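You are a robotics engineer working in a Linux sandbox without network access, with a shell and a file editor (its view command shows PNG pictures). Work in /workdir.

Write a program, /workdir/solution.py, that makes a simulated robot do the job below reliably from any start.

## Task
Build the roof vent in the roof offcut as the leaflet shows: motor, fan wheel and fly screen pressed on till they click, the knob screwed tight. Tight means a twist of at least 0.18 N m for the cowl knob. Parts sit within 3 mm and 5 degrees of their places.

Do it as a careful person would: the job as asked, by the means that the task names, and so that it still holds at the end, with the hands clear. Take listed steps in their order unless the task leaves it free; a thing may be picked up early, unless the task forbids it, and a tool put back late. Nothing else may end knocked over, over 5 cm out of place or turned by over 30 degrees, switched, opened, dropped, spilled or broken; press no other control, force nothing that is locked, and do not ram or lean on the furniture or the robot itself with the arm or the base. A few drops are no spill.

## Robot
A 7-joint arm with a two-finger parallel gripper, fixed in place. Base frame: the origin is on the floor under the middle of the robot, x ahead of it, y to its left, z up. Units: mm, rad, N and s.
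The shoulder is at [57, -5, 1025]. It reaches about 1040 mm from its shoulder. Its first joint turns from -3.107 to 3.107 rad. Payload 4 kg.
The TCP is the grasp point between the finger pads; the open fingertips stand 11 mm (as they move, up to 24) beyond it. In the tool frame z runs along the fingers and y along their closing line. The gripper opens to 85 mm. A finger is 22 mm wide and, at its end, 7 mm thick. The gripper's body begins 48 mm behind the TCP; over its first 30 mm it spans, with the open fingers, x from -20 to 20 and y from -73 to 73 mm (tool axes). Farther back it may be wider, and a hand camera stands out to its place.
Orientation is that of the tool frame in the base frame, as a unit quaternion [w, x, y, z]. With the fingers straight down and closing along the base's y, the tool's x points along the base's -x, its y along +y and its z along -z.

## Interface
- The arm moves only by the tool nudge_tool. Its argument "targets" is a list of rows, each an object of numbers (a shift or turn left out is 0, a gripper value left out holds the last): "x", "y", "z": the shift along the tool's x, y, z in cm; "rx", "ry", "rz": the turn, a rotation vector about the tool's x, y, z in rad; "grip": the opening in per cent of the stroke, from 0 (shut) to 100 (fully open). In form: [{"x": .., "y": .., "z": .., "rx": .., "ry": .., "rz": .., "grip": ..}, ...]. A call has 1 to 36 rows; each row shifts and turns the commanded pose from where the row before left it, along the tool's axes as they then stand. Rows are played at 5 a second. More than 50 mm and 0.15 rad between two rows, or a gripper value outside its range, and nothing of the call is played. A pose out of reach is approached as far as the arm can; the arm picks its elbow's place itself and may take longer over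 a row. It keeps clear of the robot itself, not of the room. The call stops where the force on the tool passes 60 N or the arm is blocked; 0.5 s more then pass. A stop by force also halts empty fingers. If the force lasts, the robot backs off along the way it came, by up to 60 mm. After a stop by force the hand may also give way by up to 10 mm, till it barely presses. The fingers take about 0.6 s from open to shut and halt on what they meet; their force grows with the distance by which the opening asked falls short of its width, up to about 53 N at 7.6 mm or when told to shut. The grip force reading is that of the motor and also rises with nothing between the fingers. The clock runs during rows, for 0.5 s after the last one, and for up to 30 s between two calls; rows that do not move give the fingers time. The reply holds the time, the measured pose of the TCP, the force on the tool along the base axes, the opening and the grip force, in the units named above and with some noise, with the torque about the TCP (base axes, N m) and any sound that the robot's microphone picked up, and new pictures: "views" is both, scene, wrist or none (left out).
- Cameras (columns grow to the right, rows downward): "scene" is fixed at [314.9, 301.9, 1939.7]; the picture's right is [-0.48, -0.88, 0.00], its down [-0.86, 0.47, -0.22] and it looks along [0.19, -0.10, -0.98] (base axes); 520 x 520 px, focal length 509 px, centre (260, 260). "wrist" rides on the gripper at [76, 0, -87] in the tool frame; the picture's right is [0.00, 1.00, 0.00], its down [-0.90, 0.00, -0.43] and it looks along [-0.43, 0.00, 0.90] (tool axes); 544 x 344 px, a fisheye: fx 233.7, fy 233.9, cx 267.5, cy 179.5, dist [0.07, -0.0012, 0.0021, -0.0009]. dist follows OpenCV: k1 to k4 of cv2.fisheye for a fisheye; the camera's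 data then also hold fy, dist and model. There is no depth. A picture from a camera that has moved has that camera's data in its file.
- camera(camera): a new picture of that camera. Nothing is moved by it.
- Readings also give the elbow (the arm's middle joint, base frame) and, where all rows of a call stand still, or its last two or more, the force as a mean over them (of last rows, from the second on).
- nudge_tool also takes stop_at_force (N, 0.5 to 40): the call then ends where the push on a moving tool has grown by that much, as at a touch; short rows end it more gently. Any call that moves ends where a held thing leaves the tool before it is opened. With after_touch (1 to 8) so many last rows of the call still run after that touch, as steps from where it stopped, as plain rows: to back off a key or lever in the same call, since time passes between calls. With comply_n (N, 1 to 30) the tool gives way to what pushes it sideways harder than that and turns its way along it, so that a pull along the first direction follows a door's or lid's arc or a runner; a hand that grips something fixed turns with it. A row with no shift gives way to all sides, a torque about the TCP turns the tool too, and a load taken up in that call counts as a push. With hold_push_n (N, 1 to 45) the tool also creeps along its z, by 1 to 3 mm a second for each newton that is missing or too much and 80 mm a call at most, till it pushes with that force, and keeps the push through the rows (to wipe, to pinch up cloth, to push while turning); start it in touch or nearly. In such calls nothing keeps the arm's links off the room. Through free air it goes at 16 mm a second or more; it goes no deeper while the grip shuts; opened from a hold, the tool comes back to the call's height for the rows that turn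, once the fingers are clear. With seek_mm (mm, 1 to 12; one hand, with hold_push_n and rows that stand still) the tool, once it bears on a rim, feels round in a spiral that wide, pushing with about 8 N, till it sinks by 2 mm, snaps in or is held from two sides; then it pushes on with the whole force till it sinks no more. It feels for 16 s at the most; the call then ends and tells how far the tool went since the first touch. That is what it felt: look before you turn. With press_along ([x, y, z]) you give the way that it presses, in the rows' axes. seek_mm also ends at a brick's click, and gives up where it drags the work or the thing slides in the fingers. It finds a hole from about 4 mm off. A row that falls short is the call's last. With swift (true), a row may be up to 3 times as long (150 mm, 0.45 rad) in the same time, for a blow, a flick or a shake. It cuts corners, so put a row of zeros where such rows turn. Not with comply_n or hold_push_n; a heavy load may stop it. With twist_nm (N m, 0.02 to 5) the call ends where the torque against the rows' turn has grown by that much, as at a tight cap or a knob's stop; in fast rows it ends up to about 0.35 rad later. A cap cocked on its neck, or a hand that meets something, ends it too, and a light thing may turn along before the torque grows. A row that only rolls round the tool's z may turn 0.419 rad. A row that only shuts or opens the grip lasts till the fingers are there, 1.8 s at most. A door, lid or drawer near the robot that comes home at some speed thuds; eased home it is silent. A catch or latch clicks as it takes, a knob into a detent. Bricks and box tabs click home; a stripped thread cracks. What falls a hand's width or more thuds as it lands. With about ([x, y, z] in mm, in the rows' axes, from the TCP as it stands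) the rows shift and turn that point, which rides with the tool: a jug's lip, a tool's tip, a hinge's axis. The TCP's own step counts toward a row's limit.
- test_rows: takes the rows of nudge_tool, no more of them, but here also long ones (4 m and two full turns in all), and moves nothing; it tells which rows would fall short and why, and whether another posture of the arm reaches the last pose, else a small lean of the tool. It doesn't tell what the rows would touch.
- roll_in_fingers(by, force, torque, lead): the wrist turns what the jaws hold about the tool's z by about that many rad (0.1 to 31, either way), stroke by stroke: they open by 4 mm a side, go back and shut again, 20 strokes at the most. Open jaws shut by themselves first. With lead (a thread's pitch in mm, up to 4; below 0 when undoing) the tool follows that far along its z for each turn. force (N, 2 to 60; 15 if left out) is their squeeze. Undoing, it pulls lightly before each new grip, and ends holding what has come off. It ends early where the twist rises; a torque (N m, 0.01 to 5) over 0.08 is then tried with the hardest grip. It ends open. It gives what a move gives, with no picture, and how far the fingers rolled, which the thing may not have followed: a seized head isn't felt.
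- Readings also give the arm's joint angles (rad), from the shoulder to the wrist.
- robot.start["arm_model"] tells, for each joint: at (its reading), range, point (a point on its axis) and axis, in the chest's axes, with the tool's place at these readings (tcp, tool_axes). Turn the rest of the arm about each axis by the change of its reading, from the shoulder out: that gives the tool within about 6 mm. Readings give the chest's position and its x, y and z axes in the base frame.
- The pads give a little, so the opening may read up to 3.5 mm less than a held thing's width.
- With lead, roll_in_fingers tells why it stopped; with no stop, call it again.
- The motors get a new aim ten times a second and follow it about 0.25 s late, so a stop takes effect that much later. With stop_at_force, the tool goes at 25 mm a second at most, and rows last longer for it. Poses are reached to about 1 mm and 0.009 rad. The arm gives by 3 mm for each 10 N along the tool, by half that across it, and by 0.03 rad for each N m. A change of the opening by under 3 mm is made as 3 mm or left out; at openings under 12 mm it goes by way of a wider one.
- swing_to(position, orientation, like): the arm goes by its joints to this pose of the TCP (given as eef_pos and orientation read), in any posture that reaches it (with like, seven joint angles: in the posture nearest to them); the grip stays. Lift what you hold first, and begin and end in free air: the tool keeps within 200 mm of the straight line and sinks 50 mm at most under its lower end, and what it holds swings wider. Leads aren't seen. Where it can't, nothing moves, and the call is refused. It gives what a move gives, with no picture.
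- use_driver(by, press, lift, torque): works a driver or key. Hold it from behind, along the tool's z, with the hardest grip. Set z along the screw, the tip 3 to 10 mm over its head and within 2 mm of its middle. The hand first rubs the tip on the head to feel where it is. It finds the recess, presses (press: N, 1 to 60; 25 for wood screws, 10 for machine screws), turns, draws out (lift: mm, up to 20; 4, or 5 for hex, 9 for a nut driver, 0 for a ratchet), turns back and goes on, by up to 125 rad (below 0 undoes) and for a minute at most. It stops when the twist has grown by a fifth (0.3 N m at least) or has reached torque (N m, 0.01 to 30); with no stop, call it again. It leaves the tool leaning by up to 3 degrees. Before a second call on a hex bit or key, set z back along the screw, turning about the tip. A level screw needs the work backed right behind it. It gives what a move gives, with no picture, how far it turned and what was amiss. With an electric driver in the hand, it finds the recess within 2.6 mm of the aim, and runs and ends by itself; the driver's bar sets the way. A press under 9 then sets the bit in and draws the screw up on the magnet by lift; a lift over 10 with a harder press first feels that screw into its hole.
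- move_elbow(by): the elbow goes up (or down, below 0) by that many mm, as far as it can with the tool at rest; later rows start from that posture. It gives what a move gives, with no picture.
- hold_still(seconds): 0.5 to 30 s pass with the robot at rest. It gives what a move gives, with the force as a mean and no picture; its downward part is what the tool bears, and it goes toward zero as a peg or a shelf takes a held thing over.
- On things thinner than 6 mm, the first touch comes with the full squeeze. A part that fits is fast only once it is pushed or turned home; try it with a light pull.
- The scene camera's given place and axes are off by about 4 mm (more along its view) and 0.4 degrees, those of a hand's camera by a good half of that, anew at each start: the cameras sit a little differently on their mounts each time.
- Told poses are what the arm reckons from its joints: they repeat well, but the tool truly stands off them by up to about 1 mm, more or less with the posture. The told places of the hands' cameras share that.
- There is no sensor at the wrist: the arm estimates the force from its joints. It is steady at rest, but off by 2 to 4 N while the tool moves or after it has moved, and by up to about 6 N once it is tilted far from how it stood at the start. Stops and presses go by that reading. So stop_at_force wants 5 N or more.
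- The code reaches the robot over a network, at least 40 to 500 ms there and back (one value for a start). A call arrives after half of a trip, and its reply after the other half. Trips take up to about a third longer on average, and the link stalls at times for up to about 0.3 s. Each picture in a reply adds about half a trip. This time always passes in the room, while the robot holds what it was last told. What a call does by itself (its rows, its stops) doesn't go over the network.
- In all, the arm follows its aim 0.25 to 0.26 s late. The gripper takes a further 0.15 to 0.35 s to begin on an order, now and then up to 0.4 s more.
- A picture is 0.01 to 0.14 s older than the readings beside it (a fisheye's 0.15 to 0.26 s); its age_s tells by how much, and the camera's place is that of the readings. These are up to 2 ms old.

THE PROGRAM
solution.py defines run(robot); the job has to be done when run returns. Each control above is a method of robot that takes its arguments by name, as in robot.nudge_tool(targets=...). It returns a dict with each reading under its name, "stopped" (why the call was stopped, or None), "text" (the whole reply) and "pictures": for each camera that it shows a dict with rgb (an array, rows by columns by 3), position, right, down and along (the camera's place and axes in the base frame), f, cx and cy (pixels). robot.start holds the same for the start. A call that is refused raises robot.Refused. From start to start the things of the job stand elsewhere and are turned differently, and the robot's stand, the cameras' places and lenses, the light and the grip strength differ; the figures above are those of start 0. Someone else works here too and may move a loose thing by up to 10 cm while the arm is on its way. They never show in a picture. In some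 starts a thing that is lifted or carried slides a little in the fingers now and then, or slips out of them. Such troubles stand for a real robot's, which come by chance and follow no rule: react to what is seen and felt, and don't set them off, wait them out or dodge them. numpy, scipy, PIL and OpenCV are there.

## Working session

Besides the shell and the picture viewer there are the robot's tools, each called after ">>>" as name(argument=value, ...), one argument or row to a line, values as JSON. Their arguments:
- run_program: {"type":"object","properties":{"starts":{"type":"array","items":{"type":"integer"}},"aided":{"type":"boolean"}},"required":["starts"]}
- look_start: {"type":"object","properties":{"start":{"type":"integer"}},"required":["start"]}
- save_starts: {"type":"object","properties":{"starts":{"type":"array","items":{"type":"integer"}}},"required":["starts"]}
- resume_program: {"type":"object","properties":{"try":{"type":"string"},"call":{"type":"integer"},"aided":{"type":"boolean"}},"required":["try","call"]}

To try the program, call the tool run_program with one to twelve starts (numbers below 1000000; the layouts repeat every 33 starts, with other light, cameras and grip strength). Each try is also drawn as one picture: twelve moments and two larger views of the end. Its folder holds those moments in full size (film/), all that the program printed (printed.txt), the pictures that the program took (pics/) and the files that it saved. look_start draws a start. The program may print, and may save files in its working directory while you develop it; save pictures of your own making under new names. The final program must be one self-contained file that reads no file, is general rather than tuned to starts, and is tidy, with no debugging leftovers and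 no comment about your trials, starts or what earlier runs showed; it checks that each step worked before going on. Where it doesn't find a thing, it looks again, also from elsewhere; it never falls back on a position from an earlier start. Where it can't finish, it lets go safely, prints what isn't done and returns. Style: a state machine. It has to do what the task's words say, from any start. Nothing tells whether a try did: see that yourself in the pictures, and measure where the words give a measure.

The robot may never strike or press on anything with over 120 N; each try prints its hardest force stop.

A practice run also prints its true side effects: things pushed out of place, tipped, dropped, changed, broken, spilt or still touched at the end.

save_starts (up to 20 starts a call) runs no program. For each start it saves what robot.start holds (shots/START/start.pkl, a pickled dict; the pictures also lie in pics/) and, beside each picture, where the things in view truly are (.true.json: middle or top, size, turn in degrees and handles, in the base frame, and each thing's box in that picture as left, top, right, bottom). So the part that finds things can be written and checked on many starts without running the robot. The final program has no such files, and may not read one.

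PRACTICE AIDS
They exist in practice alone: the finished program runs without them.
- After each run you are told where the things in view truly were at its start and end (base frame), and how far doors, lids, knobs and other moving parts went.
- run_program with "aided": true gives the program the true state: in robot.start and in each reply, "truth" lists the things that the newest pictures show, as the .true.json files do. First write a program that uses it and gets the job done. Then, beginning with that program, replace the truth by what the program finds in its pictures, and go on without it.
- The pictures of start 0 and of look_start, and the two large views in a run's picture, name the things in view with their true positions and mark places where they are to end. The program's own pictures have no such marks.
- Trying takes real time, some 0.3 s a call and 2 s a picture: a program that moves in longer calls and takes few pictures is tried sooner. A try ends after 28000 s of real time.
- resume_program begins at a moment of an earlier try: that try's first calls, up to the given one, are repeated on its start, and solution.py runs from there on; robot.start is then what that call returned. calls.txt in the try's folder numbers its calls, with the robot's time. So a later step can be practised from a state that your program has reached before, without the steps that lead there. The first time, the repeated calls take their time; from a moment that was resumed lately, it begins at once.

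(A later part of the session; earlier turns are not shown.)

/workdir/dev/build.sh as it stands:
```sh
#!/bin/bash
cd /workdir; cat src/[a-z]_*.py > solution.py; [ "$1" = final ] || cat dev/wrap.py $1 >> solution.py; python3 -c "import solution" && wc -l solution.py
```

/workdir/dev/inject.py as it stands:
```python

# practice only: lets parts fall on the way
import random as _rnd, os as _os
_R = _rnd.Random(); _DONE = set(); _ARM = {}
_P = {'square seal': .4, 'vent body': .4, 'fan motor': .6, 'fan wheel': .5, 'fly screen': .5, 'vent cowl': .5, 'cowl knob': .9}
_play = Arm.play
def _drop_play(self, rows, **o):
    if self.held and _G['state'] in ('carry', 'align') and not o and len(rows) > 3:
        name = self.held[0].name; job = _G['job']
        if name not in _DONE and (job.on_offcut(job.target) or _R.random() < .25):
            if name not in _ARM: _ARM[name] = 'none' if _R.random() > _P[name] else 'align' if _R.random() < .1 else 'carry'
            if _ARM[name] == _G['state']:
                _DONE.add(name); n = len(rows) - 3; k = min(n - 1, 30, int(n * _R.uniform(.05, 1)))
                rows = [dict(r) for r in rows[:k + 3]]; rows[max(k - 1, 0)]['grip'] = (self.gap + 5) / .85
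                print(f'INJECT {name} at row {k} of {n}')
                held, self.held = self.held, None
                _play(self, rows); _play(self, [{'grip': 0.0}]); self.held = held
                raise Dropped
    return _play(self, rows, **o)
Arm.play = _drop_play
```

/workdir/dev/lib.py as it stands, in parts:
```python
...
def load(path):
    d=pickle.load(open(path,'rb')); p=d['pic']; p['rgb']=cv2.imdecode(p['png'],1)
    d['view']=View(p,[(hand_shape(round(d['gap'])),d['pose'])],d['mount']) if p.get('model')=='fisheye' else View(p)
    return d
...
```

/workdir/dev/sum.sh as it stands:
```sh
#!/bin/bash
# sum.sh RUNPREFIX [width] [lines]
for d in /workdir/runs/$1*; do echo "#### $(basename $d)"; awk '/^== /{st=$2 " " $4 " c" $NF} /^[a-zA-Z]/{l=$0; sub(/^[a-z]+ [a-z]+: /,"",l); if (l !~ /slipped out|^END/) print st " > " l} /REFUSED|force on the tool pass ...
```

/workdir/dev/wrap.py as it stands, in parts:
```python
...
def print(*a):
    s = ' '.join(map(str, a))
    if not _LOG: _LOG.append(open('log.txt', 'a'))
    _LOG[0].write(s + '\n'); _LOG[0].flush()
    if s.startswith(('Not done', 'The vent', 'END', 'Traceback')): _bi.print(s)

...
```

>>> run_program(
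  starts=[204,211,212,213,214,215,216,217,218,219,220,221],
  aided=true,
)

```text
start 204: the program ran to its end; ended at 624 s after 379 calls; force stops 0; side effects: none; picture: runs/034_start204/film.png
truly, at the start (base frame, mm): square seal middle [458.0, 351.0, 854.0], turned 179.0 degrees; vent body middle [648.0, 393.0, 876.0], turned -102.0 degrees; vent cowl middle [771.0, -261.0, 870.0], turned -91.0 degrees; fan motor middle [582.0, -86.0, 864.0], turned 44.0 degrees; fan wheel middle [428.0, 114.0, 861.0], turned -156.0 degrees; fly screen middle [427.0, -127.0, 886.0], turned 26.0 degrees; cowl knob middle [519.0, -311.0, 859.0], turned -164.0 degrees
truly, at the end (base frame, mm): vent body middle [615.0, 100.0, 908.0], turned 179.0 degrees; vent cowl middle [615.0, 99.0, 967.0], turned -70.0 degrees; cowl knob middle [615.0, 100.0, 997.0], turned -137.0 degrees; roof offcut middle [615.0, 100.0, 870.0], turned -90.0 degrees; vent leaflet middle [849.0, 100.0, 983.0], turned -90.0 degrees
The vent is built.
END t 624.3 calls 379 pictures 82

start 211: the program ran to its end; ended at 591 s after 363 calls; force stops 0; side effects: none; picture: runs/034_start211/film.png
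truly, at the start (base frame, mm): square seal middle [399.0, 450.0, 854.0], turned -91.0 degrees; vent body middle [589.0, 631.0, 876.0], turned 32.0 degrees; vent cowl middle [574.0, -2.0, 870.0], turned 156.0 degrees; fan motor middle [387.0, 135.0, 864.0], turned -14.0 degrees; fan wheel middle [382.0, 258.0, 861.0], turned -82.0 degrees; fly screen middle [370.0, 16.0, 886.0], turned -85.0 degrees; cowl knob middle [347.0, -145.0, 859.0], turned -87.0 degrees; roof offcut middle [565.0, 250.0, 870.0], turned -90.0 degrees
truly, at the end (base frame, mm): vent body middle [565.0, 250.0, 908.0], turned -1.0 degrees; vent cowl middle [565.0, 249.0, 967.0], turned 178.0 degrees; cowl knob middle [565.0, 250.0, 997.0], turned -59.0 degrees; roof offcut middle [565.0, 250.0, 870.0], turned -90.0 degrees; vent leaflet middle [799.0, 250.0, 983.0], turned -90.0 degrees
The vent is built.
END t 590.6 calls 363 pictures 77

start 212: the program ran to its end; ended at 759 s after 384 calls; force stops 0; side effects: none; picture: runs/034_start212/film.png
truly, at the start (base frame, mm): square seal middle [570.0, 393.0, 854.0], turned -178.0 degrees; vent body middle [741.0, 354.0, 876.0], turned -86.0 degrees; vent cowl middle [742.0, -165.0, 870.0], turned -79.0 degrees; fan motor middle [550.0, 32.0, 864.0], turned -144.0 degrees; fan wheel middle [536.0, 217.0, 861.0], turned -95.0 degrees; fly screen middle [566.0, -101.0, 886.0], turned -85.0 degrees; cowl knob middle [577.0, -220.0, 859.0], turned -121.0 degrees
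truly, at the end (base frame, mm): vent body middle [715.0, 100.0, 908.0], turned -91.0 degrees; vent cowl middle [714.0, 100.0, 967.0], turned -61.0 degrees; cowl knob middle [715.0, 100.0, 997.0], turned -131.0 degrees; roof offcut middle [715.0, 100.0, 870.0], turned -90.0 degrees; vent leaflet middle [949.0, 100.0, 983.0], turned -90.0 degrees
The vent is built.
END t 759.0 calls 384 pictures 81

start 213: the program ran to its end; ended at 931 s after 509 calls; force stops 0; side effects: none; picture: runs/034_start213/film.png
truly, at the start (base frame, mm): square seal middle [557.0, 445.0, 854.0], turned -39.0 degrees; vent body middle [772.0, 469.0, 876.0], turned -3.0 degrees; vent cowl middle [750.0, -100.0, 870.0], turned -90.0 degrees; fan motor middle [504.0, 131.0, 864.0], turned -169.0 degrees; fan wheel middle [531.0, 263.0, 861.0], turned 164.0 degrees; fly screen middle [580.0, -57.0, 886.0], turned -4.0 degrees; cowl knob middle [688.0, -246.0, 859.0], turned 61.0 degrees
truly, at the end (base frame, mm): vent body middle [715.0, 150.0, 908.0], turned -1.0 degrees; vent cowl middle [714.0, 150.0, 967.0], turned -62.0 degrees; cowl knob middle [715.0, 150.0, 997.0], turned 54.0 degrees; roof offcut middle [715.0, 150.0, 870.0], turned -90.0 degrees; vent leaflet middle [949.0, 150.0, 983.0], turned -90.0 degrees
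The vent is built.
END t 930.5 calls 509 pictures 103

start 214: the program ran to its end; ended at 619 s after 340 calls; force stops 0; side effects: none; picture: runs/034_start214/film.png
truly, at the start (base frame, mm): square seal middle [494.0, 319.0, 854.0], turned 63.0 degrees; vent body middle [695.0, 441.0, 876.0], turned -110.0 degrees; vent cowl middle [638.0, -259.0, 870.0], turned -9.0 degrees; fan motor middle [487.0, -52.0, 864.0], turned 89.0 degrees; fan wheel middle [356.0, 51.0, 861.0], turned -63.0 degrees; fly screen middle [436.0, -342.0, 886.0], turned 67.0 degrees; cowl knob middle [404.0, -166.0, 859.0], turned 165.0 degrees; roof offcut middle [565.0, 100.0, 870.0], turned -90.0 degrees
truly, at the end (base frame, mm): vent body middle [565.0, 100.0, 908.0], turned 179.0 degrees; vent cowl middle [564.0, 100.0, 967.0], turned 35.0 degrees; cowl knob middle [565.0, 100.0, 997.0], turned -172.0 degrees; vent leaflet middle [784.0, 90.0, 983.0], turned -91.0 degrees; roof offcut middle [565.0, 100.0, 870.0], turned -90.0 degrees
The vent is built.
END t 618.9 calls 340 pictures 71

start 215: the program ran to its end; ended at 600 s after 347 calls; force stops 0; side effects: none; picture: runs/034_start215/film.png
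truly, at the start (base frame, mm): square seal middle [394.0, 529.0, 854.0], turned 92.0 degrees; vent body middle [584.0, 584.0, 876.0], turned -53.0 degrees; vent cowl middle [553.0, 7.0, 870.0], turned -85.0 degrees; fan motor middle [400.0, 225.0, 864.0], turned 42.0 degrees; fan wheel middle [365.0, 331.0, 861.0], turned 27.0 degrees; fly screen middle [374.0, 36.0, 886.0], turned -89.0 degrees; cowl knob middle [391.0, 160.0, 859.0], turned 41.0 degrees; roof offcut middle [565.0, 300.0, 870.0], turned -90.0 degrees
truly, at the end (base frame, mm): vent body middle [565.0, 300.0, 908.0], turned -91.0 degrees; vent cowl middle [565.0, 300.0, 967.0], turned -64.0 degrees; cowl knob middle [565.0, 300.0, 997.0], turned 29.0 degrees; roof offcut middle [565.0, 300.0, 870.0], turned -90.0 degrees; vent leaflet middle [799.0, 300.0, 983.0], turned -90.0 degrees
The vent is built.
END t 600.4 calls 347 pictures 75

start 216: the program ran to its end; ended at 693 s after 339 calls; force stops 0; side effects: none; picture: runs/034_start216/film.png
truly, at the start (base frame, mm): square seal middle [565.0, 423.0, 854.0], turned -1.0 degrees; vent body middle [785.0, 478.0, 876.0], turned -18.0 degrees; vent cowl middle [741.0, -188.0, 870.0], turned -176.0 degrees; fan motor middle [499.0, 37.0, 864.0], turned -178.0 degrees; fan wheel middle [477.0, 179.0, 861.0], turned -4.0 degrees; fly screen middle [550.0, -72.0, 886.0], turned 89.0 degrees; cowl knob middle [510.0, -179.0, 859.0], turned -117.0 degrees
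truly, at the end (base frame, mm): vent body middle [665.0, 150.0, 908.0], turned -1.0 degrees; vent cowl middle [665.0, 150.0, 967.0], turned -153.0 degrees; cowl knob middle [665.0, 150.0, 997.0], turned -119.0 degrees; roof offcut middle [665.0, 150.0, 870.0], turned -90.0 degrees; vent leaflet middle [891.0, 138.0, 983.0], turned -88.0 degrees
The vent is built.
END t 693.0 calls 339 pictures 69

start 217: the program ran to its end; ended at 595 s after 315 calls; force stops 0; side effects: none; picture: runs/034_start217/film.png
truly, at the start (base frame, mm): square seal middle [419.0, 392.0, 854.0], turned 56.0 degrees; vent body middle [609.0, 374.0, 876.0], turned -177.0 degrees; vent cowl middle [591.0, -193.0, 870.0], turned -90.0 degrees; fan motor middle [371.0, 18.0, 864.0], turned 53.0 degrees; fan wheel middle [376.0, 196.0, 861.0], turned -81.0 degrees; fly screen middle [411.0, -124.0, 886.0], turned -87.0 degrees; cowl knob middle [417.0, -279.0, 859.0], turned 60.0 degrees
truly, at the end (base frame, mm): vent body middle [565.0, 100.0, 908.0], turned 179.0 degrees; vent cowl middle [565.0, 100.0, 967.0], turned -68.0 degrees; cowl knob middle [565.0, 100.0, 997.0], turned 84.0 degrees; roof offcut middle [565.0, 100.0, 870.0], turned -90.0 degrees; vent leaflet middle [797.0, 92.0, 983.0], turned -90.0 degrees
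The vent is built.
END t 595.3 calls 315 pictures 64

start 218: the program ran to its end; ended at 520 s after 313 calls; force stops 0; side effects: none; picture: runs/034_start218/film.png
truly, at the start (base frame, mm): square seal middle [450.0, 496.0, 854.0], turned 170.0 degrees; vent body middle [629.0, 408.0, 876.0], turned -100.0 degrees; vent cowl middle [646.0, -66.0, 870.0], turned 93.0 degrees; fan motor middle [418.0, 237.0, 864.0], turned 45.0 degrees; fan wheel middle [430.0, 76.0, 861.0], turned 83.0 degrees; fly screen middle [432.0, -122.0, 886.0], turned -84.0 degrees; cowl knob middle [656.0, -243.0, 859.0], turned -85.0 degrees; roof offcut middle [615.0, 150.0, 870.0], turned -90.0 degrees
truly, at the end (base frame, mm): vent body middle [615.0, 150.0, 908.0], turned -91.0 degrees; vent cowl middle [615.0, 150.0, 967.0], turned 114.0 degrees; cowl knob middle [615.0, 150.0, 997.0], turned -81.0 degrees; roof offcut middle [615.0, 150.0, 870.0], turned -90.0 degrees; vent leaflet middle [849.0, 150.0, 983.0], turned -90.0 degrees
The vent is built.
END t 520.2 calls 313 pictures 64

start 219: the program ran to its end; ended at 646 s after 324 calls; force stops 0; side effects: none; picture: runs/034_start219/film.png
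truly, at the start (base frame, mm): square seal middle [495.0, 494.0, 854.0], turned -120.0 degrees; vent body middle [685.0, 394.0, 876.0], turned 5.0 degrees; vent cowl middle [711.0, -164.0, 870.0], turned -96.0 degrees; fan motor middle [607.0, -28.0, 864.0], turned 99.0 degrees; fan wheel middle [482.0, 257.0, 861.0], turned 80.0 degrees; fly screen middle [500.0, -60.0, 886.0], turned -4.0 degrees; cowl knob middle [508.0, -201.0, 859.0], turned 104.0 degrees; roof offcut middle [665.0, 150.0, 870.0], turned -90.0 degrees
truly, at the end (base frame, mm): vent body middle [665.0, 150.0, 908.0], turned -1.0 degrees; vent cowl middle [664.0, 151.0, 967.0], turned -75.0 degrees; cowl knob middle [665.0, 150.0, 997.0], turned 130.0 degrees; roof offcut middle [665.0, 150.0, 870.0], turned -90.0 degrees; vent leaflet middle [881.0, 160.0, 983.0], turned -89.0 degrees
The vent is built.
END t 645.9 calls 324 pictures 64

start 220: the program ran to its end; ended at 618 s after 349 calls; force stops 0; side effects: none; picture: runs/034_start220/film.png
truly, at the start (base frame, mm): square seal middle [505.0, 483.0, 854.0], turned 126.0 degrees; vent body middle [715.0, 572.0, 876.0], turned -150.0 degrees; vent cowl middle [650.0, -50.0, 870.0], turned -90.0 degrees; fan motor middle [455.0, 106.0, 864.0], turned 107.0 degrees; fan wheel middle [425.0, 248.0, 861.0], turned -146.0 degrees; fly screen middle [449.0, -72.0, 886.0], turned -26.0 degrees; cowl knob middle [490.0, -224.0, 859.0], turned 61.0 degrees
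truly, at the end (base frame, mm): vent body middle [615.0, 200.0, 908.0], turned 89.0 degrees; vent cowl middle [615.0, 201.0, 967.0], turned -68.0 degrees; cowl knob middle [615.0, 200.0, 997.0], turned 107.0 degrees; roof offcut middle [615.0, 200.0, 870.0], turned -90.0 degrees; vent leaflet middle [849.0, 200.0, 983.0], turned -90.0 degrees
The vent is built.
END t 617.5 calls 349 pictures 64

start 221: the program ran to its end; ended at 628 s after 349 calls; force stops 0; side effects: none; picture: runs/034_start221/film.png
truly, at the start (base frame, mm): square seal middle [491.0, 398.0, 854.0], turned -27.0 degrees; vent body middle [695.0, 435.0, 876.0], turned 159.0 degrees; vent cowl middle [650.0, -150.0, 870.0], turned -90.0 degrees; fan motor middle [430.0, 9.0, 864.0], turned 13.0 degrees; fan wheel middle [426.0, 152.0, 861.0], turned -48.0 degrees; fly screen middle [639.0, -369.0, 886.0], turned -53.0 degrees; cowl knob middle [469.0, -221.0, 859.0], turned -61.0 degrees
truly, at the end (base frame, mm): vent body middle [615.0, 100.0, 908.0], turned 89.0 degrees; vent cowl middle [614.0, 100.0, 967.0], turned -61.0 degrees; cowl knob middle [615.0, 100.0, 997.0], turned -42.0 degrees; roof offcut middle [615.0, 100.0, 870.0], turned -90.0 degrees; vent leaflet middle [849.0, 100.0, 983.0], turned -90.0 degrees
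The vent is built.
END t 627.9 calls 349 pictures 75
```

```bash
cd /workdir; dev/sum.sh 034 170 22 | grep -v "finish knob"
```

```text
#### 034_start204
grasp screen c201 :: REAL SLIP
locate screen c209 > FOUND v054 APPROACH c[ 426.1 -126.4 885.6] yaw 0 tilt 0 | true [427, -126, 886] yaw 26 tilt 0 err [-0.9 -0.4 -0.4]
grasp screen c225 :: REAL SLIP
locate screen c232 > FOUND v060 APPROACH c[ 427. -126.6 885.6] yaw 0 tilt 0 | true [427, -126, 886] yaw 25 tilt 0 err [-0. -0.6 -0.4]
#### 034_start211
locate body c65 > FOUND v021 NEXT_PART c[569.4 251.7 923.6] yaw 12.1 tilt 0.1 | true [570, 251, 924] yaw 12 tilt 0 err [-0.6 0.7 -0.4]
#### 034_start212
approach body c49 > it is not where it was
locate body c52 > FOUND v018 NEXT_PART c[769.9 397.9 875.3] yaw 3.8 tilt 0 | true [770, 398, 876] yaw -86 tilt 0 err [-0.1 -0.1 -0.7]
carry wheel c186 :: REAL SLIP
locate wheel c189 > FOUND v051 APPROACH c[536. 216.9 860.5] yaw 22.9 tilt 0 | true [536, 217, 861] yaw -97 tilt 0 err [-0. -0.1 -0.5]
#### 034_start213
carry motor c128 :: REAL SLIP
locate motor c131 > FOUND v038 APPROACH c[579.5 183.5 863.5] yaw 70.3 tilt 90 | true [580, 184, 864] yaw -19 tilt 90 err [-0.5 -0.5 -0.5]
set_down motor c199 > it did not go onto its seat
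set_down motor c208 > it did not go onto its seat
locate motor c217 > FOUND v059 APPROACH c[719.7 319.3 869.4] yaw 0 tilt 8.3 | true [721, 321, 871] yaw -83 tilt 0 err [-1.3 -1.7 -1.6]
reach cowl c358 > it has been moved
approach cowl c361 > it is not where it was
locate cowl c364 > FOUND v089 APPROACH c[ 697.9 -117.1 870. ] yaw 0 tilt 0 | true [699, -116, 870] yaw -90 tilt 0 err [-1.1 -1.1 -0. ]
#### 034_start214
#### 034_start215
reach seal c25 > it has been moved
approach seal c28 > it is not where it was
locate seal c31 > FOUND v013 APPROACH c[385.2 599.7 853.7] yaw 91.3 tilt 0 | true [386, 600, 854] yaw 91 tilt 0 err [-0.8 -0.3 -0.3]
#### 034_start216
#### 034_start217
#### 034_start218
#### 034_start219
#### 034_start220
press screen c203 :: REAL SLIP
#### 034_start221
approach body c48 > it is not where it was
locate body c51 > FOUND v018 NEXT_PART c[644.3 460. 875.9] yaw 68.1 tilt 0 | true [645, 460, 876] yaw 158 tilt 0 err [-0.7 0. -0.1]
```

>>> run_program(
  starts=[222,223,224,225,226,227,228,229,230,231,232,233],
  aided=true,
)

```text
start 222: the program ran to its end; ended at 603 s after 325 calls; force stops 0; side effects: none; picture: runs/035_start222/film.png
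truly, at the start (base frame, mm): square seal middle [437.0, 506.0, 854.0], turned -92.0 degrees; vent body middle [622.0, 525.0, 876.0], turned 109.0 degrees; vent cowl middle [657.0, -156.0, 870.0], turned -93.0 degrees; fan motor middle [527.0, 386.0, 864.0], turned -165.0 degrees; fan wheel middle [483.0, -78.0, 861.0], turned 9.0 degrees; fly screen middle [415.0, 93.0, 886.0], turned 35.0 degrees; cowl knob middle [550.0, 17.0, 859.0], turned 94.0 degrees; lining carpet piece middle [652.0, -482.0, 851.0], its own corners [[530.0, -357.0, 854.0], [525.0, -595.0, 851.0], [766.0, -602.0, 852.0], [771.0, -363.0, 851.0]], 100% lying open
truly, at the end (base frame, mm): vent body middle [615.0, 200.0, 908.0], turned 89.0 degrees; vent cowl middle [614.0, 199.0, 967.0], turned -48.0 degrees; cowl knob middle [615.0, 200.0, 997.0], turned 86.0 degrees; roof offcut middle [615.0, 200.0, 870.0], turned -90.0 degrees; vent leaflet middle [840.0, 289.0, 983.0], turned -92.0 degrees
The vent is built.
END t 602.7 calls 325 pictures 69

start 223: the program ran to its end; ended at 712 s after 373 calls; force stops 0; side effects: none; picture: runs/035_start223/film.png
truly, at the start (base frame, mm): square seal middle [377.0, 589.0, 854.0], turned 179.0 degrees; vent body middle [546.0, 466.0, 876.0], turned -99.0 degrees; vent cowl middle [678.0, -81.0, 870.0], turned -74.0 degrees; fan motor middle [323.0, 158.0, 864.0], turned -6.0 degrees; fan wheel middle [317.0, 245.0, 861.0], turned 166.0 degrees; fly screen middle [388.0, 12.0, 886.0], turned 56.0 degrees; cowl knob middle [514.0, 30.0, 859.0], turned 60.0 degrees; roof offcut middle [515.0, 250.0, 870.0], turned -90.0 degrees; vent leaflet middle [749.0, 250.0, 983.0], turned -90.0 degrees
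truly, at the end (base frame, mm): vent body middle [515.0, 250.0, 908.0], turned 179.0 degrees; vent cowl middle [514.0, 251.0, 967.0], turned -45.0 degrees; cowl knob middle [515.0, 250.0, 997.0], turned 59.0 degrees; roof offcut middle [515.0, 250.0, 870.0], turned -90.0 degrees; vent leaflet middle [749.0, 250.0, 983.0], turned -90.0 degrees
The vent is built.
END t 711.6 calls 373 pictures 82

start 224: the program ran to its end; ended at 737 s after 350 calls; force stops 0; side effects: none; picture: runs/035_start224/film.png
truly, at the start (base frame, mm): square seal middle [133.0, 618.0, 854.0], turned 127.0 degrees; vent body middle [292.0, 734.0, 876.0], turned 153.0 degrees; vent cowl middle [715.0, 139.0, 870.0], turned 149.0 degrees; fan motor middle [402.0, 152.0, 864.0], turned 130.0 degrees; fan wheel middle [246.0, 297.0, 861.0], turned 46.0 degrees; fly screen middle [523.0, 224.0, 886.0], turned -68.0 degrees; cowl knob middle [345.0, 216.0, 859.0], turned 127.0 degrees; roof offcut middle [400.0, 400.0, 870.0], turned -45.0 degrees
truly, at the end (base frame, mm): vent body middle [400.0, 400.0, 908.0], turned 134.0 degrees; vent cowl middle [400.0, 399.0, 967.0], turned -166.0 degrees; cowl knob middle [400.0, 400.0, 997.0], turned 136.0 degrees; roof offcut middle [400.0, 400.0, 870.0], turned -45.0 degrees; vent leaflet middle [575.0, 548.0, 983.0], turned -46.0 degrees
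The vent is built.
END t 736.3 calls 350 pictures 71

start 225: the program ran to its end; ended at 654 s after 373 calls; force stops 0; side effects: none; picture: runs/035_start225/film.png
truly, at the start (base frame, mm): square seal middle [517.0, 456.0, 854.0], turned 24.0 degrees; vent body middle [738.0, 511.0, 876.0], turned 121.0 degrees; vent cowl middle [742.0, -219.0, 870.0], turned 70.0 degrees; fan motor middle [426.0, -10.0, 864.0], turned -175.0 degrees; fan wheel middle [484.0, 256.0, 861.0], turned 125.0 degrees; fly screen middle [528.0, -40.0, 886.0], turned -90.0 degrees; cowl knob middle [469.0, -185.0, 859.0], turned 11.0 degrees
truly, at the end (base frame, mm): vent body middle [665.0, 150.0, 908.0], turned 89.0 degrees; vent cowl middle [665.0, 150.0, 967.0], turned 92.0 degrees; cowl knob middle [665.0, 150.0, 997.0], turned 41.0 degrees; roof offcut middle [665.0, 150.0, 870.0], turned -90.0 degrees; vent leaflet middle [888.0, 146.0, 983.0], turned -88.0 degrees
The vent is built.
END t 653.7 calls 373 pictures 77

start 226: the program ran to its end; ended at 616 s after 323 calls; force stops 0; side effects: none; picture: runs/035_start226/film.png
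truly, at the start (base frame, mm): square seal middle [479.0, 424.0, 854.0], turned -94.0 degrees; vent body middle [709.0, 490.0, 876.0], turned 61.0 degrees; vent cowl middle [668.0, -254.0, 870.0], turned -59.0 degrees; fan motor middle [452.0, 274.0, 864.0], turned 137.0 degrees; fan wheel middle [424.0, 159.0, 861.0], turned 31.0 degrees; fly screen middle [443.0, -60.0, 886.0], turned -95.0 degrees; cowl knob middle [441.0, -186.0, 859.0], turned -32.0 degrees
truly, at the end (base frame, mm): vent body middle [615.0, 150.0, 908.0], turned -1.0 degrees; vent cowl middle [615.0, 151.0, 967.0], turned -14.0 degrees; cowl knob middle [615.0, 150.0, 997.0], turned -6.0 degrees; roof offcut middle [615.0, 150.0, 870.0], turned -90.0 degrees; vent leaflet middle [842.0, 148.0, 983.0], turned -90.0 degrees
The vent is built.
END t 616.0 calls 323 pictures 69

start 227: the program ran to its end; ended at 558 s after 339 calls; force stops 0; side effects: none; picture: runs/035_start227/film.png
truly, at the start (base frame, mm): square seal middle [475.0, 427.0, 854.0], turned -69.0 degrees; vent body middle [665.0, 403.0, 876.0], turned 92.0 degrees; vent cowl middle [671.0, -268.0, 870.0], turned -66.0 degrees; fan motor middle [527.0, 286.0, 864.0], turned 126.0 degrees; fan wheel middle [434.0, 156.0, 861.0], turned 3.0 degrees; fly screen middle [459.0, -161.0, 886.0], turned 22.0 degrees; cowl knob middle [659.0, -63.0, 859.0], turned 30.0 degrees; roof offcut middle [615.0, 100.0, 870.0], turned -90.0 degrees
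truly, at the end (base frame, mm): vent body middle [615.0, 100.0, 908.0], turned 89.0 degrees; vent cowl middle [616.0, 101.0, 967.0], turned -22.0 degrees; cowl knob middle [615.0, 100.0, 997.0], turned 92.0 degrees; roof offcut middle [615.0, 100.0, 870.0], turned -90.0 degrees; vent leaflet middle [849.0, 100.0, 983.0], turned -90.0 degrees
The vent is built.
END t 558.3 calls 339 pictures 64

start 228: the program ran to its end; ended at 567 s after 332 calls; force stops 0; side effects: none; picture: runs/035_start228/film.png
truly, at the start (base frame, mm): square seal middle [508.0, 438.0, 854.0], turned 178.0 degrees; vent body middle [705.0, 487.0, 876.0], turned -16.0 degrees; vent cowl middle [647.0, -126.0, 870.0], turned -92.0 degrees; fan motor middle [436.0, 6.0, 864.0], turned -8.0 degrees; fan wheel middle [442.0, 111.0, 861.0], turned -105.0 degrees; fly screen middle [478.0, -124.0, 886.0], turned 0.0 degrees; cowl knob middle [454.0, -234.0, 859.0], turned 108.0 degrees; roof offcut middle [615.0, 150.0, 870.0], turned -90.0 degrees
truly, at the end (base frame, mm): vent body middle [615.0, 150.0, 908.0], turned -91.0 degrees; vent cowl middle [615.0, 151.0, 967.0], turned -70.0 degrees; cowl knob middle [615.0, 150.0, 997.0], turned 141.0 degrees; roof offcut middle [615.0, 150.0, 870.0], turned -90.0 degrees; vent leaflet middle [849.0, 150.0, 983.0], turned -90.0 degrees
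The vent is built.
END t 566.8 calls 332 pictures 71

start 229: the program ran to its end; ended at 623 s after 327 calls; force stops 0; side effects: none; picture: runs/035_start229/film.png
truly, at the start (base frame, mm): square seal middle [460.0, 593.0, 854.0], turned -167.0 degrees; vent body middle [651.0, 516.0, 876.0], turned -101.0 degrees; vent cowl middle [610.0, -139.0, 870.0], turned -11.0 degrees; fan motor middle [450.0, 238.0, 864.0], turned -2.0 degrees; fan wheel middle [429.0, 423.0, 861.0], turned 151.0 degrees; fly screen middle [415.0, -74.0, 886.0], turned 176.0 degrees; cowl knob middle [428.0, 185.0, 859.0], turned 170.0 degrees
truly, at the end (base frame, mm): vent body middle [615.0, 250.0, 908.0], turned -91.0 degrees; vent cowl middle [615.0, 250.0, 967.0], turned 33.0 degrees; cowl knob middle [615.0, 250.0, 997.0], turned 154.0 degrees; roof offcut middle [615.0, 250.0, 870.0], turned -90.0 degrees; vent leaflet middle [849.0, 250.0, 983.0], turned -90.0 degrees
The vent is built.
END t 622.8 calls 327 pictures 69

start 230: the program ran to its end; ended at 632 s after 349 calls; force stops 0; side effects: none; picture: runs/035_start230/film.png
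truly, at the start (base frame, mm): square seal middle [448.0, 571.0, 854.0], turned -131.0 degrees; vent body middle [649.0, 536.0, 876.0], turned 174.0 degrees; vent cowl middle [572.0, -140.0, 870.0], turned 8.0 degrees; fan motor middle [449.0, 24.0, 864.0], turned -120.0 degrees; fan wheel middle [421.0, 336.0, 861.0], turned -58.0 degrees; fly screen middle [611.0, 38.0, 886.0], turned 9.0 degrees; cowl knob middle [420.0, 121.0, 859.0], turned 125.0 degrees; roof offcut middle [615.0, 300.0, 870.0], turned -90.0 degrees
truly, at the end (base frame, mm): vent body middle [615.0, 300.0, 908.0], turned 179.0 degrees; vent cowl middle [614.0, 300.0, 967.0], turned 52.0 degrees; cowl knob middle [615.0, 300.0, 997.0], turned 124.0 degrees; roof offcut middle [615.0, 300.0, 870.0], turned -90.0 degrees; vent leaflet middle [847.0, 341.0, 983.0], turned -89.0 degrees
The vent is built.
END t 631.4 calls 349 pictures 68

start 231: the program ran to its end; ended at 622 s after 329 calls; force stops 1, the hardest at 60 N; side effects: none; picture: runs/035_start231/film.png
truly, at the start (base frame, mm): square seal middle [538.0, 534.0, 854.0], turned -139.0 degrees; vent body middle [730.0, 446.0, 876.0], turned -4.0 degrees; vent cowl middle [700.0, -50.0, 870.0], turned -90.0 degrees; fan motor middle [500.0, 353.0, 864.0], turned -106.0 degrees; fan wheel middle [492.0, 48.0, 861.0], turned -179.0 degrees; fly screen middle [464.0, -100.0, 886.0], turned 158.0 degrees; cowl knob middle [670.0, -170.0, 859.0], turned 87.0 degrees; roof offcut middle [665.0, 200.0, 870.0], turned -90.0 degrees
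truly, at the end (base frame, mm): vent body middle [665.0, 200.0, 908.0], turned -1.0 degrees; vent cowl middle [665.0, 201.0, 967.0], turned -69.0 degrees; cowl knob middle [665.0, 200.0, 997.0], turned 101.0 degrees; roof offcut middle [665.0, 200.0, 870.0], turned -90.0 degrees; vent leaflet middle [897.0, 130.0, 983.0], turned -90.0 degrees
The vent is built.
END t 621.6 calls 329 pictures 69

start 232: the program ran to its end; ended at 724 s after 397 calls; force stops 0; side effects: none; picture: runs/035_start232/film.png
truly, at the start (base frame, mm): square seal middle [358.0, 555.0, 854.0], turned 105.0 degrees; vent body middle [597.0, 614.0, 876.0], turned 121.0 degrees; vent cowl middle [680.0, -103.0, 870.0], turned 139.0 degrees; fan motor middle [369.0, 136.0, 864.0], turned 158.0 degrees; fan wheel middle [314.0, 296.0, 861.0], turned -46.0 degrees; fly screen middle [375.0, 31.0, 886.0], turned 178.0 degrees; cowl knob middle [510.0, -72.0, 859.0], turned 41.0 degrees; roof offcut middle [515.0, 250.0, 870.0], turned -90.0 degrees; vent leaflet middle [735.0, 266.0, 983.0], turned -89.0 degrees
truly, at the end (base frame, mm): square seal middle [515.0, 250.0, 894.0], turned 0.0 degrees; vent body middle [515.0, 250.0, 908.0], turned 89.0 degrees; vent cowl middle [514.0, 250.0, 967.0], turned -174.0 degrees; cowl knob middle [515.0, 250.0, 997.0], turned 55.0 degrees; roof offcut middle [515.0, 250.0, 870.0], turned -90.0 degrees; vent leaflet middle [735.0, 266.0, 983.0], turned -89.0 degrees
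The vent is built.
END t 723.5 calls 397 pictures 86

start 233: the program ran to its end; ended at 579 s after 334 calls; force stops 0; side effects: none; picture: runs/035_start233/film.png
truly, at the start (base frame, mm): square seal middle [529.0, 380.0, 854.0], turned 152.0 degrees; vent body middle [749.0, 499.0, 876.0], turned -122.0 degrees; vent cowl middle [642.0, -102.0, 870.0], turned 89.0 degrees; fan motor middle [481.0, 43.0, 864.0], turned 73.0 degrees; fan wheel middle [463.0, 148.0, 861.0], turned 8.0 degrees; fly screen middle [505.0, -276.0, 886.0], turned 178.0 degrees; cowl knob middle [502.0, -43.0, 859.0], turned 140.0 degrees
truly, at the end (base frame, mm): vent body middle [665.0, 150.0, 908.0], turned 179.0 degrees; vent cowl middle [666.0, 150.0, 967.0], turned 111.0 degrees; cowl knob middle [665.0, 150.0, 997.0], turned 148.0 degrees; roof offcut middle [665.0, 150.0, 870.0], turned -90.0 degrees; vent leaflet middle [896.0, 169.0, 983.0], turned -90.0 degrees
The vent is built.
END t 579.3 calls 334 pictures 71
```

```bash
cd /workdir; dev/sum.sh 035 170 22 | grep -v "finish knob" | grep -B1 -v '^####' | grep -v '^--'; cat > dev/audit.py <<'E'
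import sys,glob,pickle,re,math,numpy as np
H={'square seal':894,'vent body':908,'fan motor':908,'fan wheel':930.5,'fly screen':962,'vent cowl':967,'cowl knob':997}
for r in sorted(x for p in sys.argv[1:] for x in glob.glob(f'/workdir/runs/{p}*')):
    last={}
    for f in sorted(glob.glob(r+'/v*.pkl')):
        for k,t in pickle.load(open(f,'rb'))['truth'].items(): last[k]=t
    log=open(r+'/log.txt').read(); s=r[-12:]
    clicks=''; part=''
    for l in log.splitlines():
        if l.startswith('== '): part=' '.join(l.split()[1:4:2])
        if 'heard' in l: clicks+=f" [{part}:{'/'.join(re.findall(r'heard: ([^\']*)',l))[:24]}]"
    if 'roof offcut' in last:
      o=last['roof offcut']
      for k,h in H.items():
        t=last.get(k)
        if not t: s+=f' {k}:?'; continue
        e=math.dist(t['centre'][:2],o['centre'][:2]); dz=t['centre'][2]-h; dy=abs((t['yaw']-o['yaw']+45)%90-45) if k in('square seal','vent body') else 0
        if e>1.5 or abs(dz)>1 or dy>2 or t['tilt']>1: s+=f" {k.split()[1]}:e{e:.1f},dz{dz:.0f},y{dy:.0f},t{t['tilt']}"
    T=re.findall(r' T(-?[\d.]+) ',log.split('== tighten')[-1].split('== inspect')[0])
    print(s,clicks.replace('press ','').replace(':snap',''),'T',T[-3:-1], f'{float(T[-3])-float(T[-2]):.2f}' if len(T)>2 else '')
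E
python3 dev/audit.py 028 034 035; grep -B3 -A3 "force on the tool passed" runs/035_start231/log.txt | cut -c1-330
```

```text
#### 035_start222
approach body c47 > it is not where it was
locate body c50 > FOUND v018 NEXT_PART c[579.3 551. 875.9] yaw 18.6 tilt 0 | true [579, 551, 876] yaw 109 tilt 0 err [ 0.3 0. -0.1]
#### 035_start223
reach seal c25 > it has been moved
approach seal c28 > it is not where it was
locate seal c31 > FOUND v013 APPROACH c[323. 633.8 853.5] yaw 3.9 tilt 0 | true [323, 634, 854] yaw -176 tilt 0 err [-0. -0.2 -0.5]
grasp seal c47 :: REAL SLIP
locate seal c52 > FOUND v019 APPROACH c[322.5 632.9 853.5] yaw 4.4 tilt 0 | true [323, 633, 854] yaw -176 tilt 0 err [-0.5 -0.1 -0.5]
#### 035_start224
carry seal c36 :: REAL SLIP
locate seal c39 > FOUND v014 APPROACH c[364.2 435.4 893.8] yaw 59.1 tilt 0 | true [364, 435, 894] yaw 59 tilt 0 err [ 0.2 0.4 -0.2]
#### 035_start225
carry seal c36 :: REAL SLIP
locate seal c39 > FOUND v014 APPROACH c[538.3 409.5 853.8] yaw 20.6 tilt 0 | true [539, 410, 854] yaw 21 tilt 0 err [-0.7 -0.5 -0.2]
#### 035_start226
approach body c49 > it is not where it was
locate body c52 > FOUND v018 NEXT_PART c[645.6 538. 875.9] yaw 61.5 tilt 0 | true [646, 538, 876] yaw 61 tilt 0 err [-0.4 0. -0.1]
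#### 035_start228
reach seal c25 > it has been moved
approach seal c28 > it is not where it was
locate seal c31 > FOUND v013 APPROACH c[502.2 351.5 853.6] yaw -2.8 tilt 0 | true [503, 352, 854] yaw 177 tilt 0 err [-0.8 -0.5 -0.4]
#### 035_start230
set_down body c72 > it did not go onto its seat
#### 035_start231
approach motor c73 > it is not where it was
locate motor c76 > FOUND v025 APPROACH c[531. 393. 864.9] yaw -115 tilt 90 | true [530, 393, 864] yaw 155 tilt 90 err [ 1. -0. 0.9]
press wheel c168 :: [182] t325 nudge 1 p[666.2, 200, 965.9] F[-2, 0.2, 2.5] gap 0 q[0.3, 0.9, -0.2, 0.8, 0.1, 1.5, -0.1] stopped in row 1: the force on the tool passed it
#### 035_start232
grasp motor c135 :: REAL SLIP
locate motor c142 > FOUND v041 APPROACH c[451.2 438.6 871.3] yaw 0 tilt 0 | true [453, 437, 871] yaw 149 tilt 0 err [-1.8 1.6 0.3]
carry screen c243 :: REAL SLIP
locate screen c246 > FOUND v064 APPROACH c[424.5 115.1 905.6] yaw -0.2 tilt 23.9 | true [425, 114, 906] yaw -176 tilt 24 err [-0.5 1.1 -0.4]
#### 035_start233
reach body c50 > it has been moved
approach body c53 > it is not where it was
locate body c56 > FOUND v020 NEXT_PART c[703.8 453.5 875.9] yaw 58.3 tilt 0 | true [703, 454, 876] yaw -122 tilt 0 err [ 0.8 -0.5 -0.1]
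028_start199  [motor] [wheel] [screen] T ['0.48', '-0.18'] 0.66
028_start200  [motor] [wheel] [screen] T ['0.64', '0.17'] 0.47
028_start201  [motor] [wheel] [screen] T ['0.65', '0.14'] 0.51
028_start202  [motor] [wheel] [screen] T ['0.46', '0.01'] 0.45
028_start203  [motor] [wheel] [screen] T ['0.50', '0.00'] 0.50
028_start204 seal:e296.1,dz-40,y1,t0 body:e294.9,dz-32,y12,t0 motor:e188.9,dz-44,y0,t90 wheel:e187.5,dz-70,y0,t0 screen:e294.7,dz-76,y0,t0 cowl:e393.3,dz-97,y0,t0 knob:e422.1,dz-138,y0,t0  T [] 
028_start205  [motor] [wheel] [screen] T ['0.51', '0.03'] 0.48
028_start206  [motor] [wheel] [screen] T ['0.26', '-0.11'] 0.37
028_start207  [motor] [wheel] [screen] T ['0.31', '-0.05'] 0.36
028_start208  [motor] [wheel] [screen] T ['0.56', '0.15'] 0.41
028_start209  [motor] [wheel] [screen] T ['0.33', '-0.14'] 0.47
028_start210  [motor] [wheel] [screen] T ['0.43', '-0.05'] 0.48
034_start204  [motor] [wheel] [screen] T ['0.57', '0.11'] 0.46
034_start211  [motor] [wheel] [screen] T ['0.62', '0.16'] 0.46
034_start212  [motor] [wheel] [screen] T ['0.57', '-0.14'] 0.71
034_start213  [motor] [wheel] [screen] T ['0.55', '-0.03'] 0.58
034_start214  [motor] [wheel] [screen] T ['0.49', '0.05'] 0.44
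034_start215  [motor] [wheel] [screen] T ['0.58', '0.07'] 0.51
034_start216  [motor] [wheel] [screen] T ['0.45', '-0.09'] 0.54
034_start217  [motor] [wheel] [screen] T ['0.62', '-0.06'] 0.68
034_start218  [motor] [wheel] [screen] T ['0.23', '-0.16'] 0.39
034_start219  [motor] [wheel] [screen] T ['0.45', '0.12'] 0.33
034_start220  [motor] [wheel] [screen] T ['0.51', '0.06'] 0.45
034_start221  [motor] [wheel] [screen] T ['0.23', '-0.33'] 0.56
035_start222  [motor] [wheel] [screen] T ['0.70', '0.15'] 0.55
035_start223  [motor] [wheel] [screen] T ['0.63', '0.11'] 0.52
035_start224  [motor] [wheel] [screen] T ['0.46', '-0.09'] 0.55
035_start225  [motor] [wheel] [screen] T ['0.37', '0.00'] 0.37
035_start226  [motor] [wheel] [screen] T ['0.29', '-0.09'] 0.38
035_start227  [motor] [wheel] [screen] T ['0.62', '0.01'] 0.61
035_start228  [motor] [wheel] [screen] T ['0.39', '-0.20'] 0.59
035_start229  [motor] [wheel] [screen] T ['0.38', '-0.03'] 0.41
035_start230  [motor] [wheel] [screen] T ['0.51', '-0.04'] 0.55
035_start231  [motor] [wheel] [screen] T ['0.40', '-0.06'] 0.46
035_start232  [motor] [wheel] [screen] T ['0.75', '0.07'] 0.68
035_start233  [motor] [wheel] [screen] T ['0.63', '0.14'] 0.49
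      [179] t322 nudge 1  p[666.4, 199.9, 966.6] F[-1.4, 0.2, 28.4] gap 0.0 q[0.3, 0.9, -0.2, 0.8, 0.1, 1.5, -0.1]  
      [180] t323 nudge 1  p[666.3, 199.8, 966.5] F[-0.7, -0.4, 31.7] gap 0.0 q[0.3, 0.9, -0.2, 0.8, 0.1, 1.5, -0.1]  
      [181] t324 nudge 1  p[665.9, 199.9, 966.0] F[-1.2, -0.1, 35.1] gap 0.0 q[0.3, 0.9, -0.2, 0.8, 0.1, 1.5, -0.1]  
      [182] t325 nudge 1  p[666.2, 200.0, 965.9] F[-2.0, 0.2, 2.5] gap 0.0 q[0.3, 0.9, -0.2, 0.8, 0.1, 1.5, -0.1] stopped in row 1: the force on the tool passed its limit at 60 N (the readings are from after the stop); the commanded pose is now the measured one ['heard: snap', 'stops so far: 1, the hardest at 60 N', 'stopped in 
      [183] t326 nudge 4  p[665.7, 199.9, 976.8] F[-1.7, -0.6, -1.6] gap 0.0 q[0.3, 0.9, -0.2, 0.8, 0.1, 1.5, -0.1]  ['mean force: [-1.67, -0.39, -1.34]', 'stops so far: 1, the hardest at 60 N']
    cpu 0.0
== inspect fan wheel t326 call 183
```

```bash
cd /workdir; for r in 034_start219 028_start207 035_start225 034_start218; do echo $r; awk '/^== screw/{buf=""} {buf=buf "\n" $0} END{print buf}' runs/$r/log.txt | sed '/== inspect/,$d' | grep -v cpu | sed -E "s/ p\[[^]]*\]//; s/q\[.*, (-?[0-9.]+)\]/j7=\1/; s/\['mean.*//; s/^ *//" | cut -c1-150; done
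```

```text
034_start219

== screw cowl knob t617 call 309
[310] t622 nudge 13  F[0.4, -0.2, -0.3] T0.05 gap 42.5 j7=2.4  
[311] t624 nudge 4  F[0.0, -0.2, -0.2] T0.02 gap 42.5 j7=-0.34']
[312] t625 nudge 1 g29  F[0.0, -0.3, -0.3] T0.02 gap 31.1 j7=-0.29']
[313] t627 nudge 26 {'twist_nm': 0.3} F[0.4, -0.4, -0.3] T-0.19 gap 31.4 j7=2.1 stopped in row 3: the torque grew by the amount asked; the commanded p
[314] t628 nudge 1 g42  F[-0.1, -0.6, -0.6] T0.13 gap 42.5 j7=-0.36']
== tighten cowl knob t628 call 314
[315] t630 nudge 4  F[-1.1, -1.1, 0.0] T-0.05 gap 42.5 j7=1.1  
[316] t631 nudge 1 g0  F[-1.5, -0.9, -0.3] T-0.06 gap 31.8 j7=-0.29']
[317] t633 nudge 5  F[0.2, -1.1, 0.9] T0.45 gap 31.4 j7=0.9  
[318] t634 nudge 1 g42  F[0.2, -1.1, 0.6] T0.12 gap 42.5 j7=0.56']
[319] t636 nudge 5  F[0.0, -1.0, 0.2] T0.05 gap 42.5 j7=0.23']
028_start207

== screw cowl knob t648 call 355
[356] t654 nudge 14  F[0.5, 2.1, 1.1] T-0.02 gap 41.6 j7=2.4  
[357] t655 nudge 4  F[0.8, 2.2, -0.5] T-0.15 gap 41.6 j7=-0.51']
[358] t656 nudge 1 g29  F[0.8, 2.6, -0.5] T-0.15 gap 31.6 j7=-0.54']
[359] t661 nudge 27 {'twist_nm': 0.3} F[-0.8, 1.3, 0.6] T-0.15 gap 31.6 j7=0.1 stopped in row 14: the torque grew by the amount asked; the commanded p
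[360] t662 nudge 1 g42  F[-1.6, 1.4, 0.3] T0.03 gap 41.6 j7=0.15']
== tighten cowl knob t662 call 360
[361] t664 nudge 3  F[-0.2, -0.7, 0.4] T0.08 gap 41.6 j7=0.8  
[362] t665 nudge 1 g0  F[-1.0, -1.1, 0.0] T0.08 gap 31.6 j7=0.26']
[363] t667 nudge 5  F[0.4, 0.9, 0.7] T0.31 gap 31.6 j7=0.6  
[364] t668 nudge 1 g42  F[0.1, 2.0, -0.8] T-0.05 gap 42.4 j7=0.02']
[365] t670 nudge 5  F[-0.9, 3.7, -1.7] T-0.11 gap 42.4 j7=-1.47']
035_start225

== screw cowl knob t619 call 358
[359] t625 nudge 14  F[0.0, -2.3, 0.0] T0.07 gap 41.9 j7=2.4  
[360] t626 nudge 4  F[0.5, -2.3, -1.8] T0.02 gap 41.9 j7=-1.73']
[361] t628 nudge 1 g29  F[0.5, -2.1, -1.6] T0.03 gap 32.0 j7=-1.65']
[362] t635 nudge 26 {'twist_nm': 0.3} F[2.9, -2.2, -0.2] T-0.21 gap 32.0 j7=-1.4 stopped in row 21: the torque grew by the amount asked; the commanded
[363] t636 nudge 1 g42  F[1.6, -2.4, -1.7] T0.02 gap 41.9 j7=-1.29']
== tighten cowl knob t636 call 363
[364] t639 nudge 7  F[-0.5, -2.7, -0.5] T-0.14 gap 41.9 j7=0.8  
[365] t640 nudge 1 g0  F[-2.4, -1.9, -0.6] T-0.05 gap 31.7 j7=-0.61']
[366] t642 nudge 5  F[-0.5, -5.5, 0.6] T0.37 gap 31.7 j7=0.6  
[367] t643 nudge 1 g42  F[-0.6, -1.9, 1.3] T0.00 gap 41.9 j7=0.9']
[368] t645 nudge 6  F[0.2, -2.2, -0.4] T0.09 gap 41.9 j7=-0.33']
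034_start218

== screw cowl knob t492 call 296
[297] t497 nudge 14  F[0.2, -1.7, -1.0] T-0.04 gap 42.1 j7=2.2  
[298] t498 nudge 4  F[0.2, -0.6, 0.7] T0.05 gap 42.1 j7=0.72']
[299] t500 nudge 4  F[0.6, -0.6, 0.5] T0.05 gap 42.1 j7=0.52']
[300] t501 nudge 1 g29  F[0.9, -0.1, 0.7] T-0.02 gap 31.6 j7=0.82']
[301] t503 nudge 27 {'twist_nm': 0.3} F[-0.1, -1.1, -0.7] T-0.15 gap 32.1 j7=0.9 stopped in row 9: the torque grew by the amount asked; the commanded 
[302] t504 nudge 1 g42  F[0.2, -2.7, -0.6] T-0.03 gap 42.1 j7=-0.74']
== tighten cowl knob t504 call 302
[303] t505 nudge 1  F[0.1, -0.4, 0.3] T0.00 gap 42.1 j7=0.7  
[304] t506 nudge 4  F[-0.3, -1.6, -0.3] T-0.05 gap 42.1 j7=-0.28']
[305] t508 nudge 1 g0  F[-0.8, -1.4, -1.0] T-0.07 gap 31.6 j7=-0.55']
[306] t509 nudge 5  F[1.4, -1.9, 0.6] T0.23 gap 31.6 j7=0.5  
[307] t510 nudge 1 g42  F[0.8, -1.3, 0.2] T-0.16 gap 42.4 j7=0.38']
[308] t512 nudge 5  F[0.8, -1.8, 0.4] T-0.01 gap 42.4 j7=0.64']
```

```bash
cd /workdir; dev/build.sh dev/inject.py
```

```text
1881 solution.py
```

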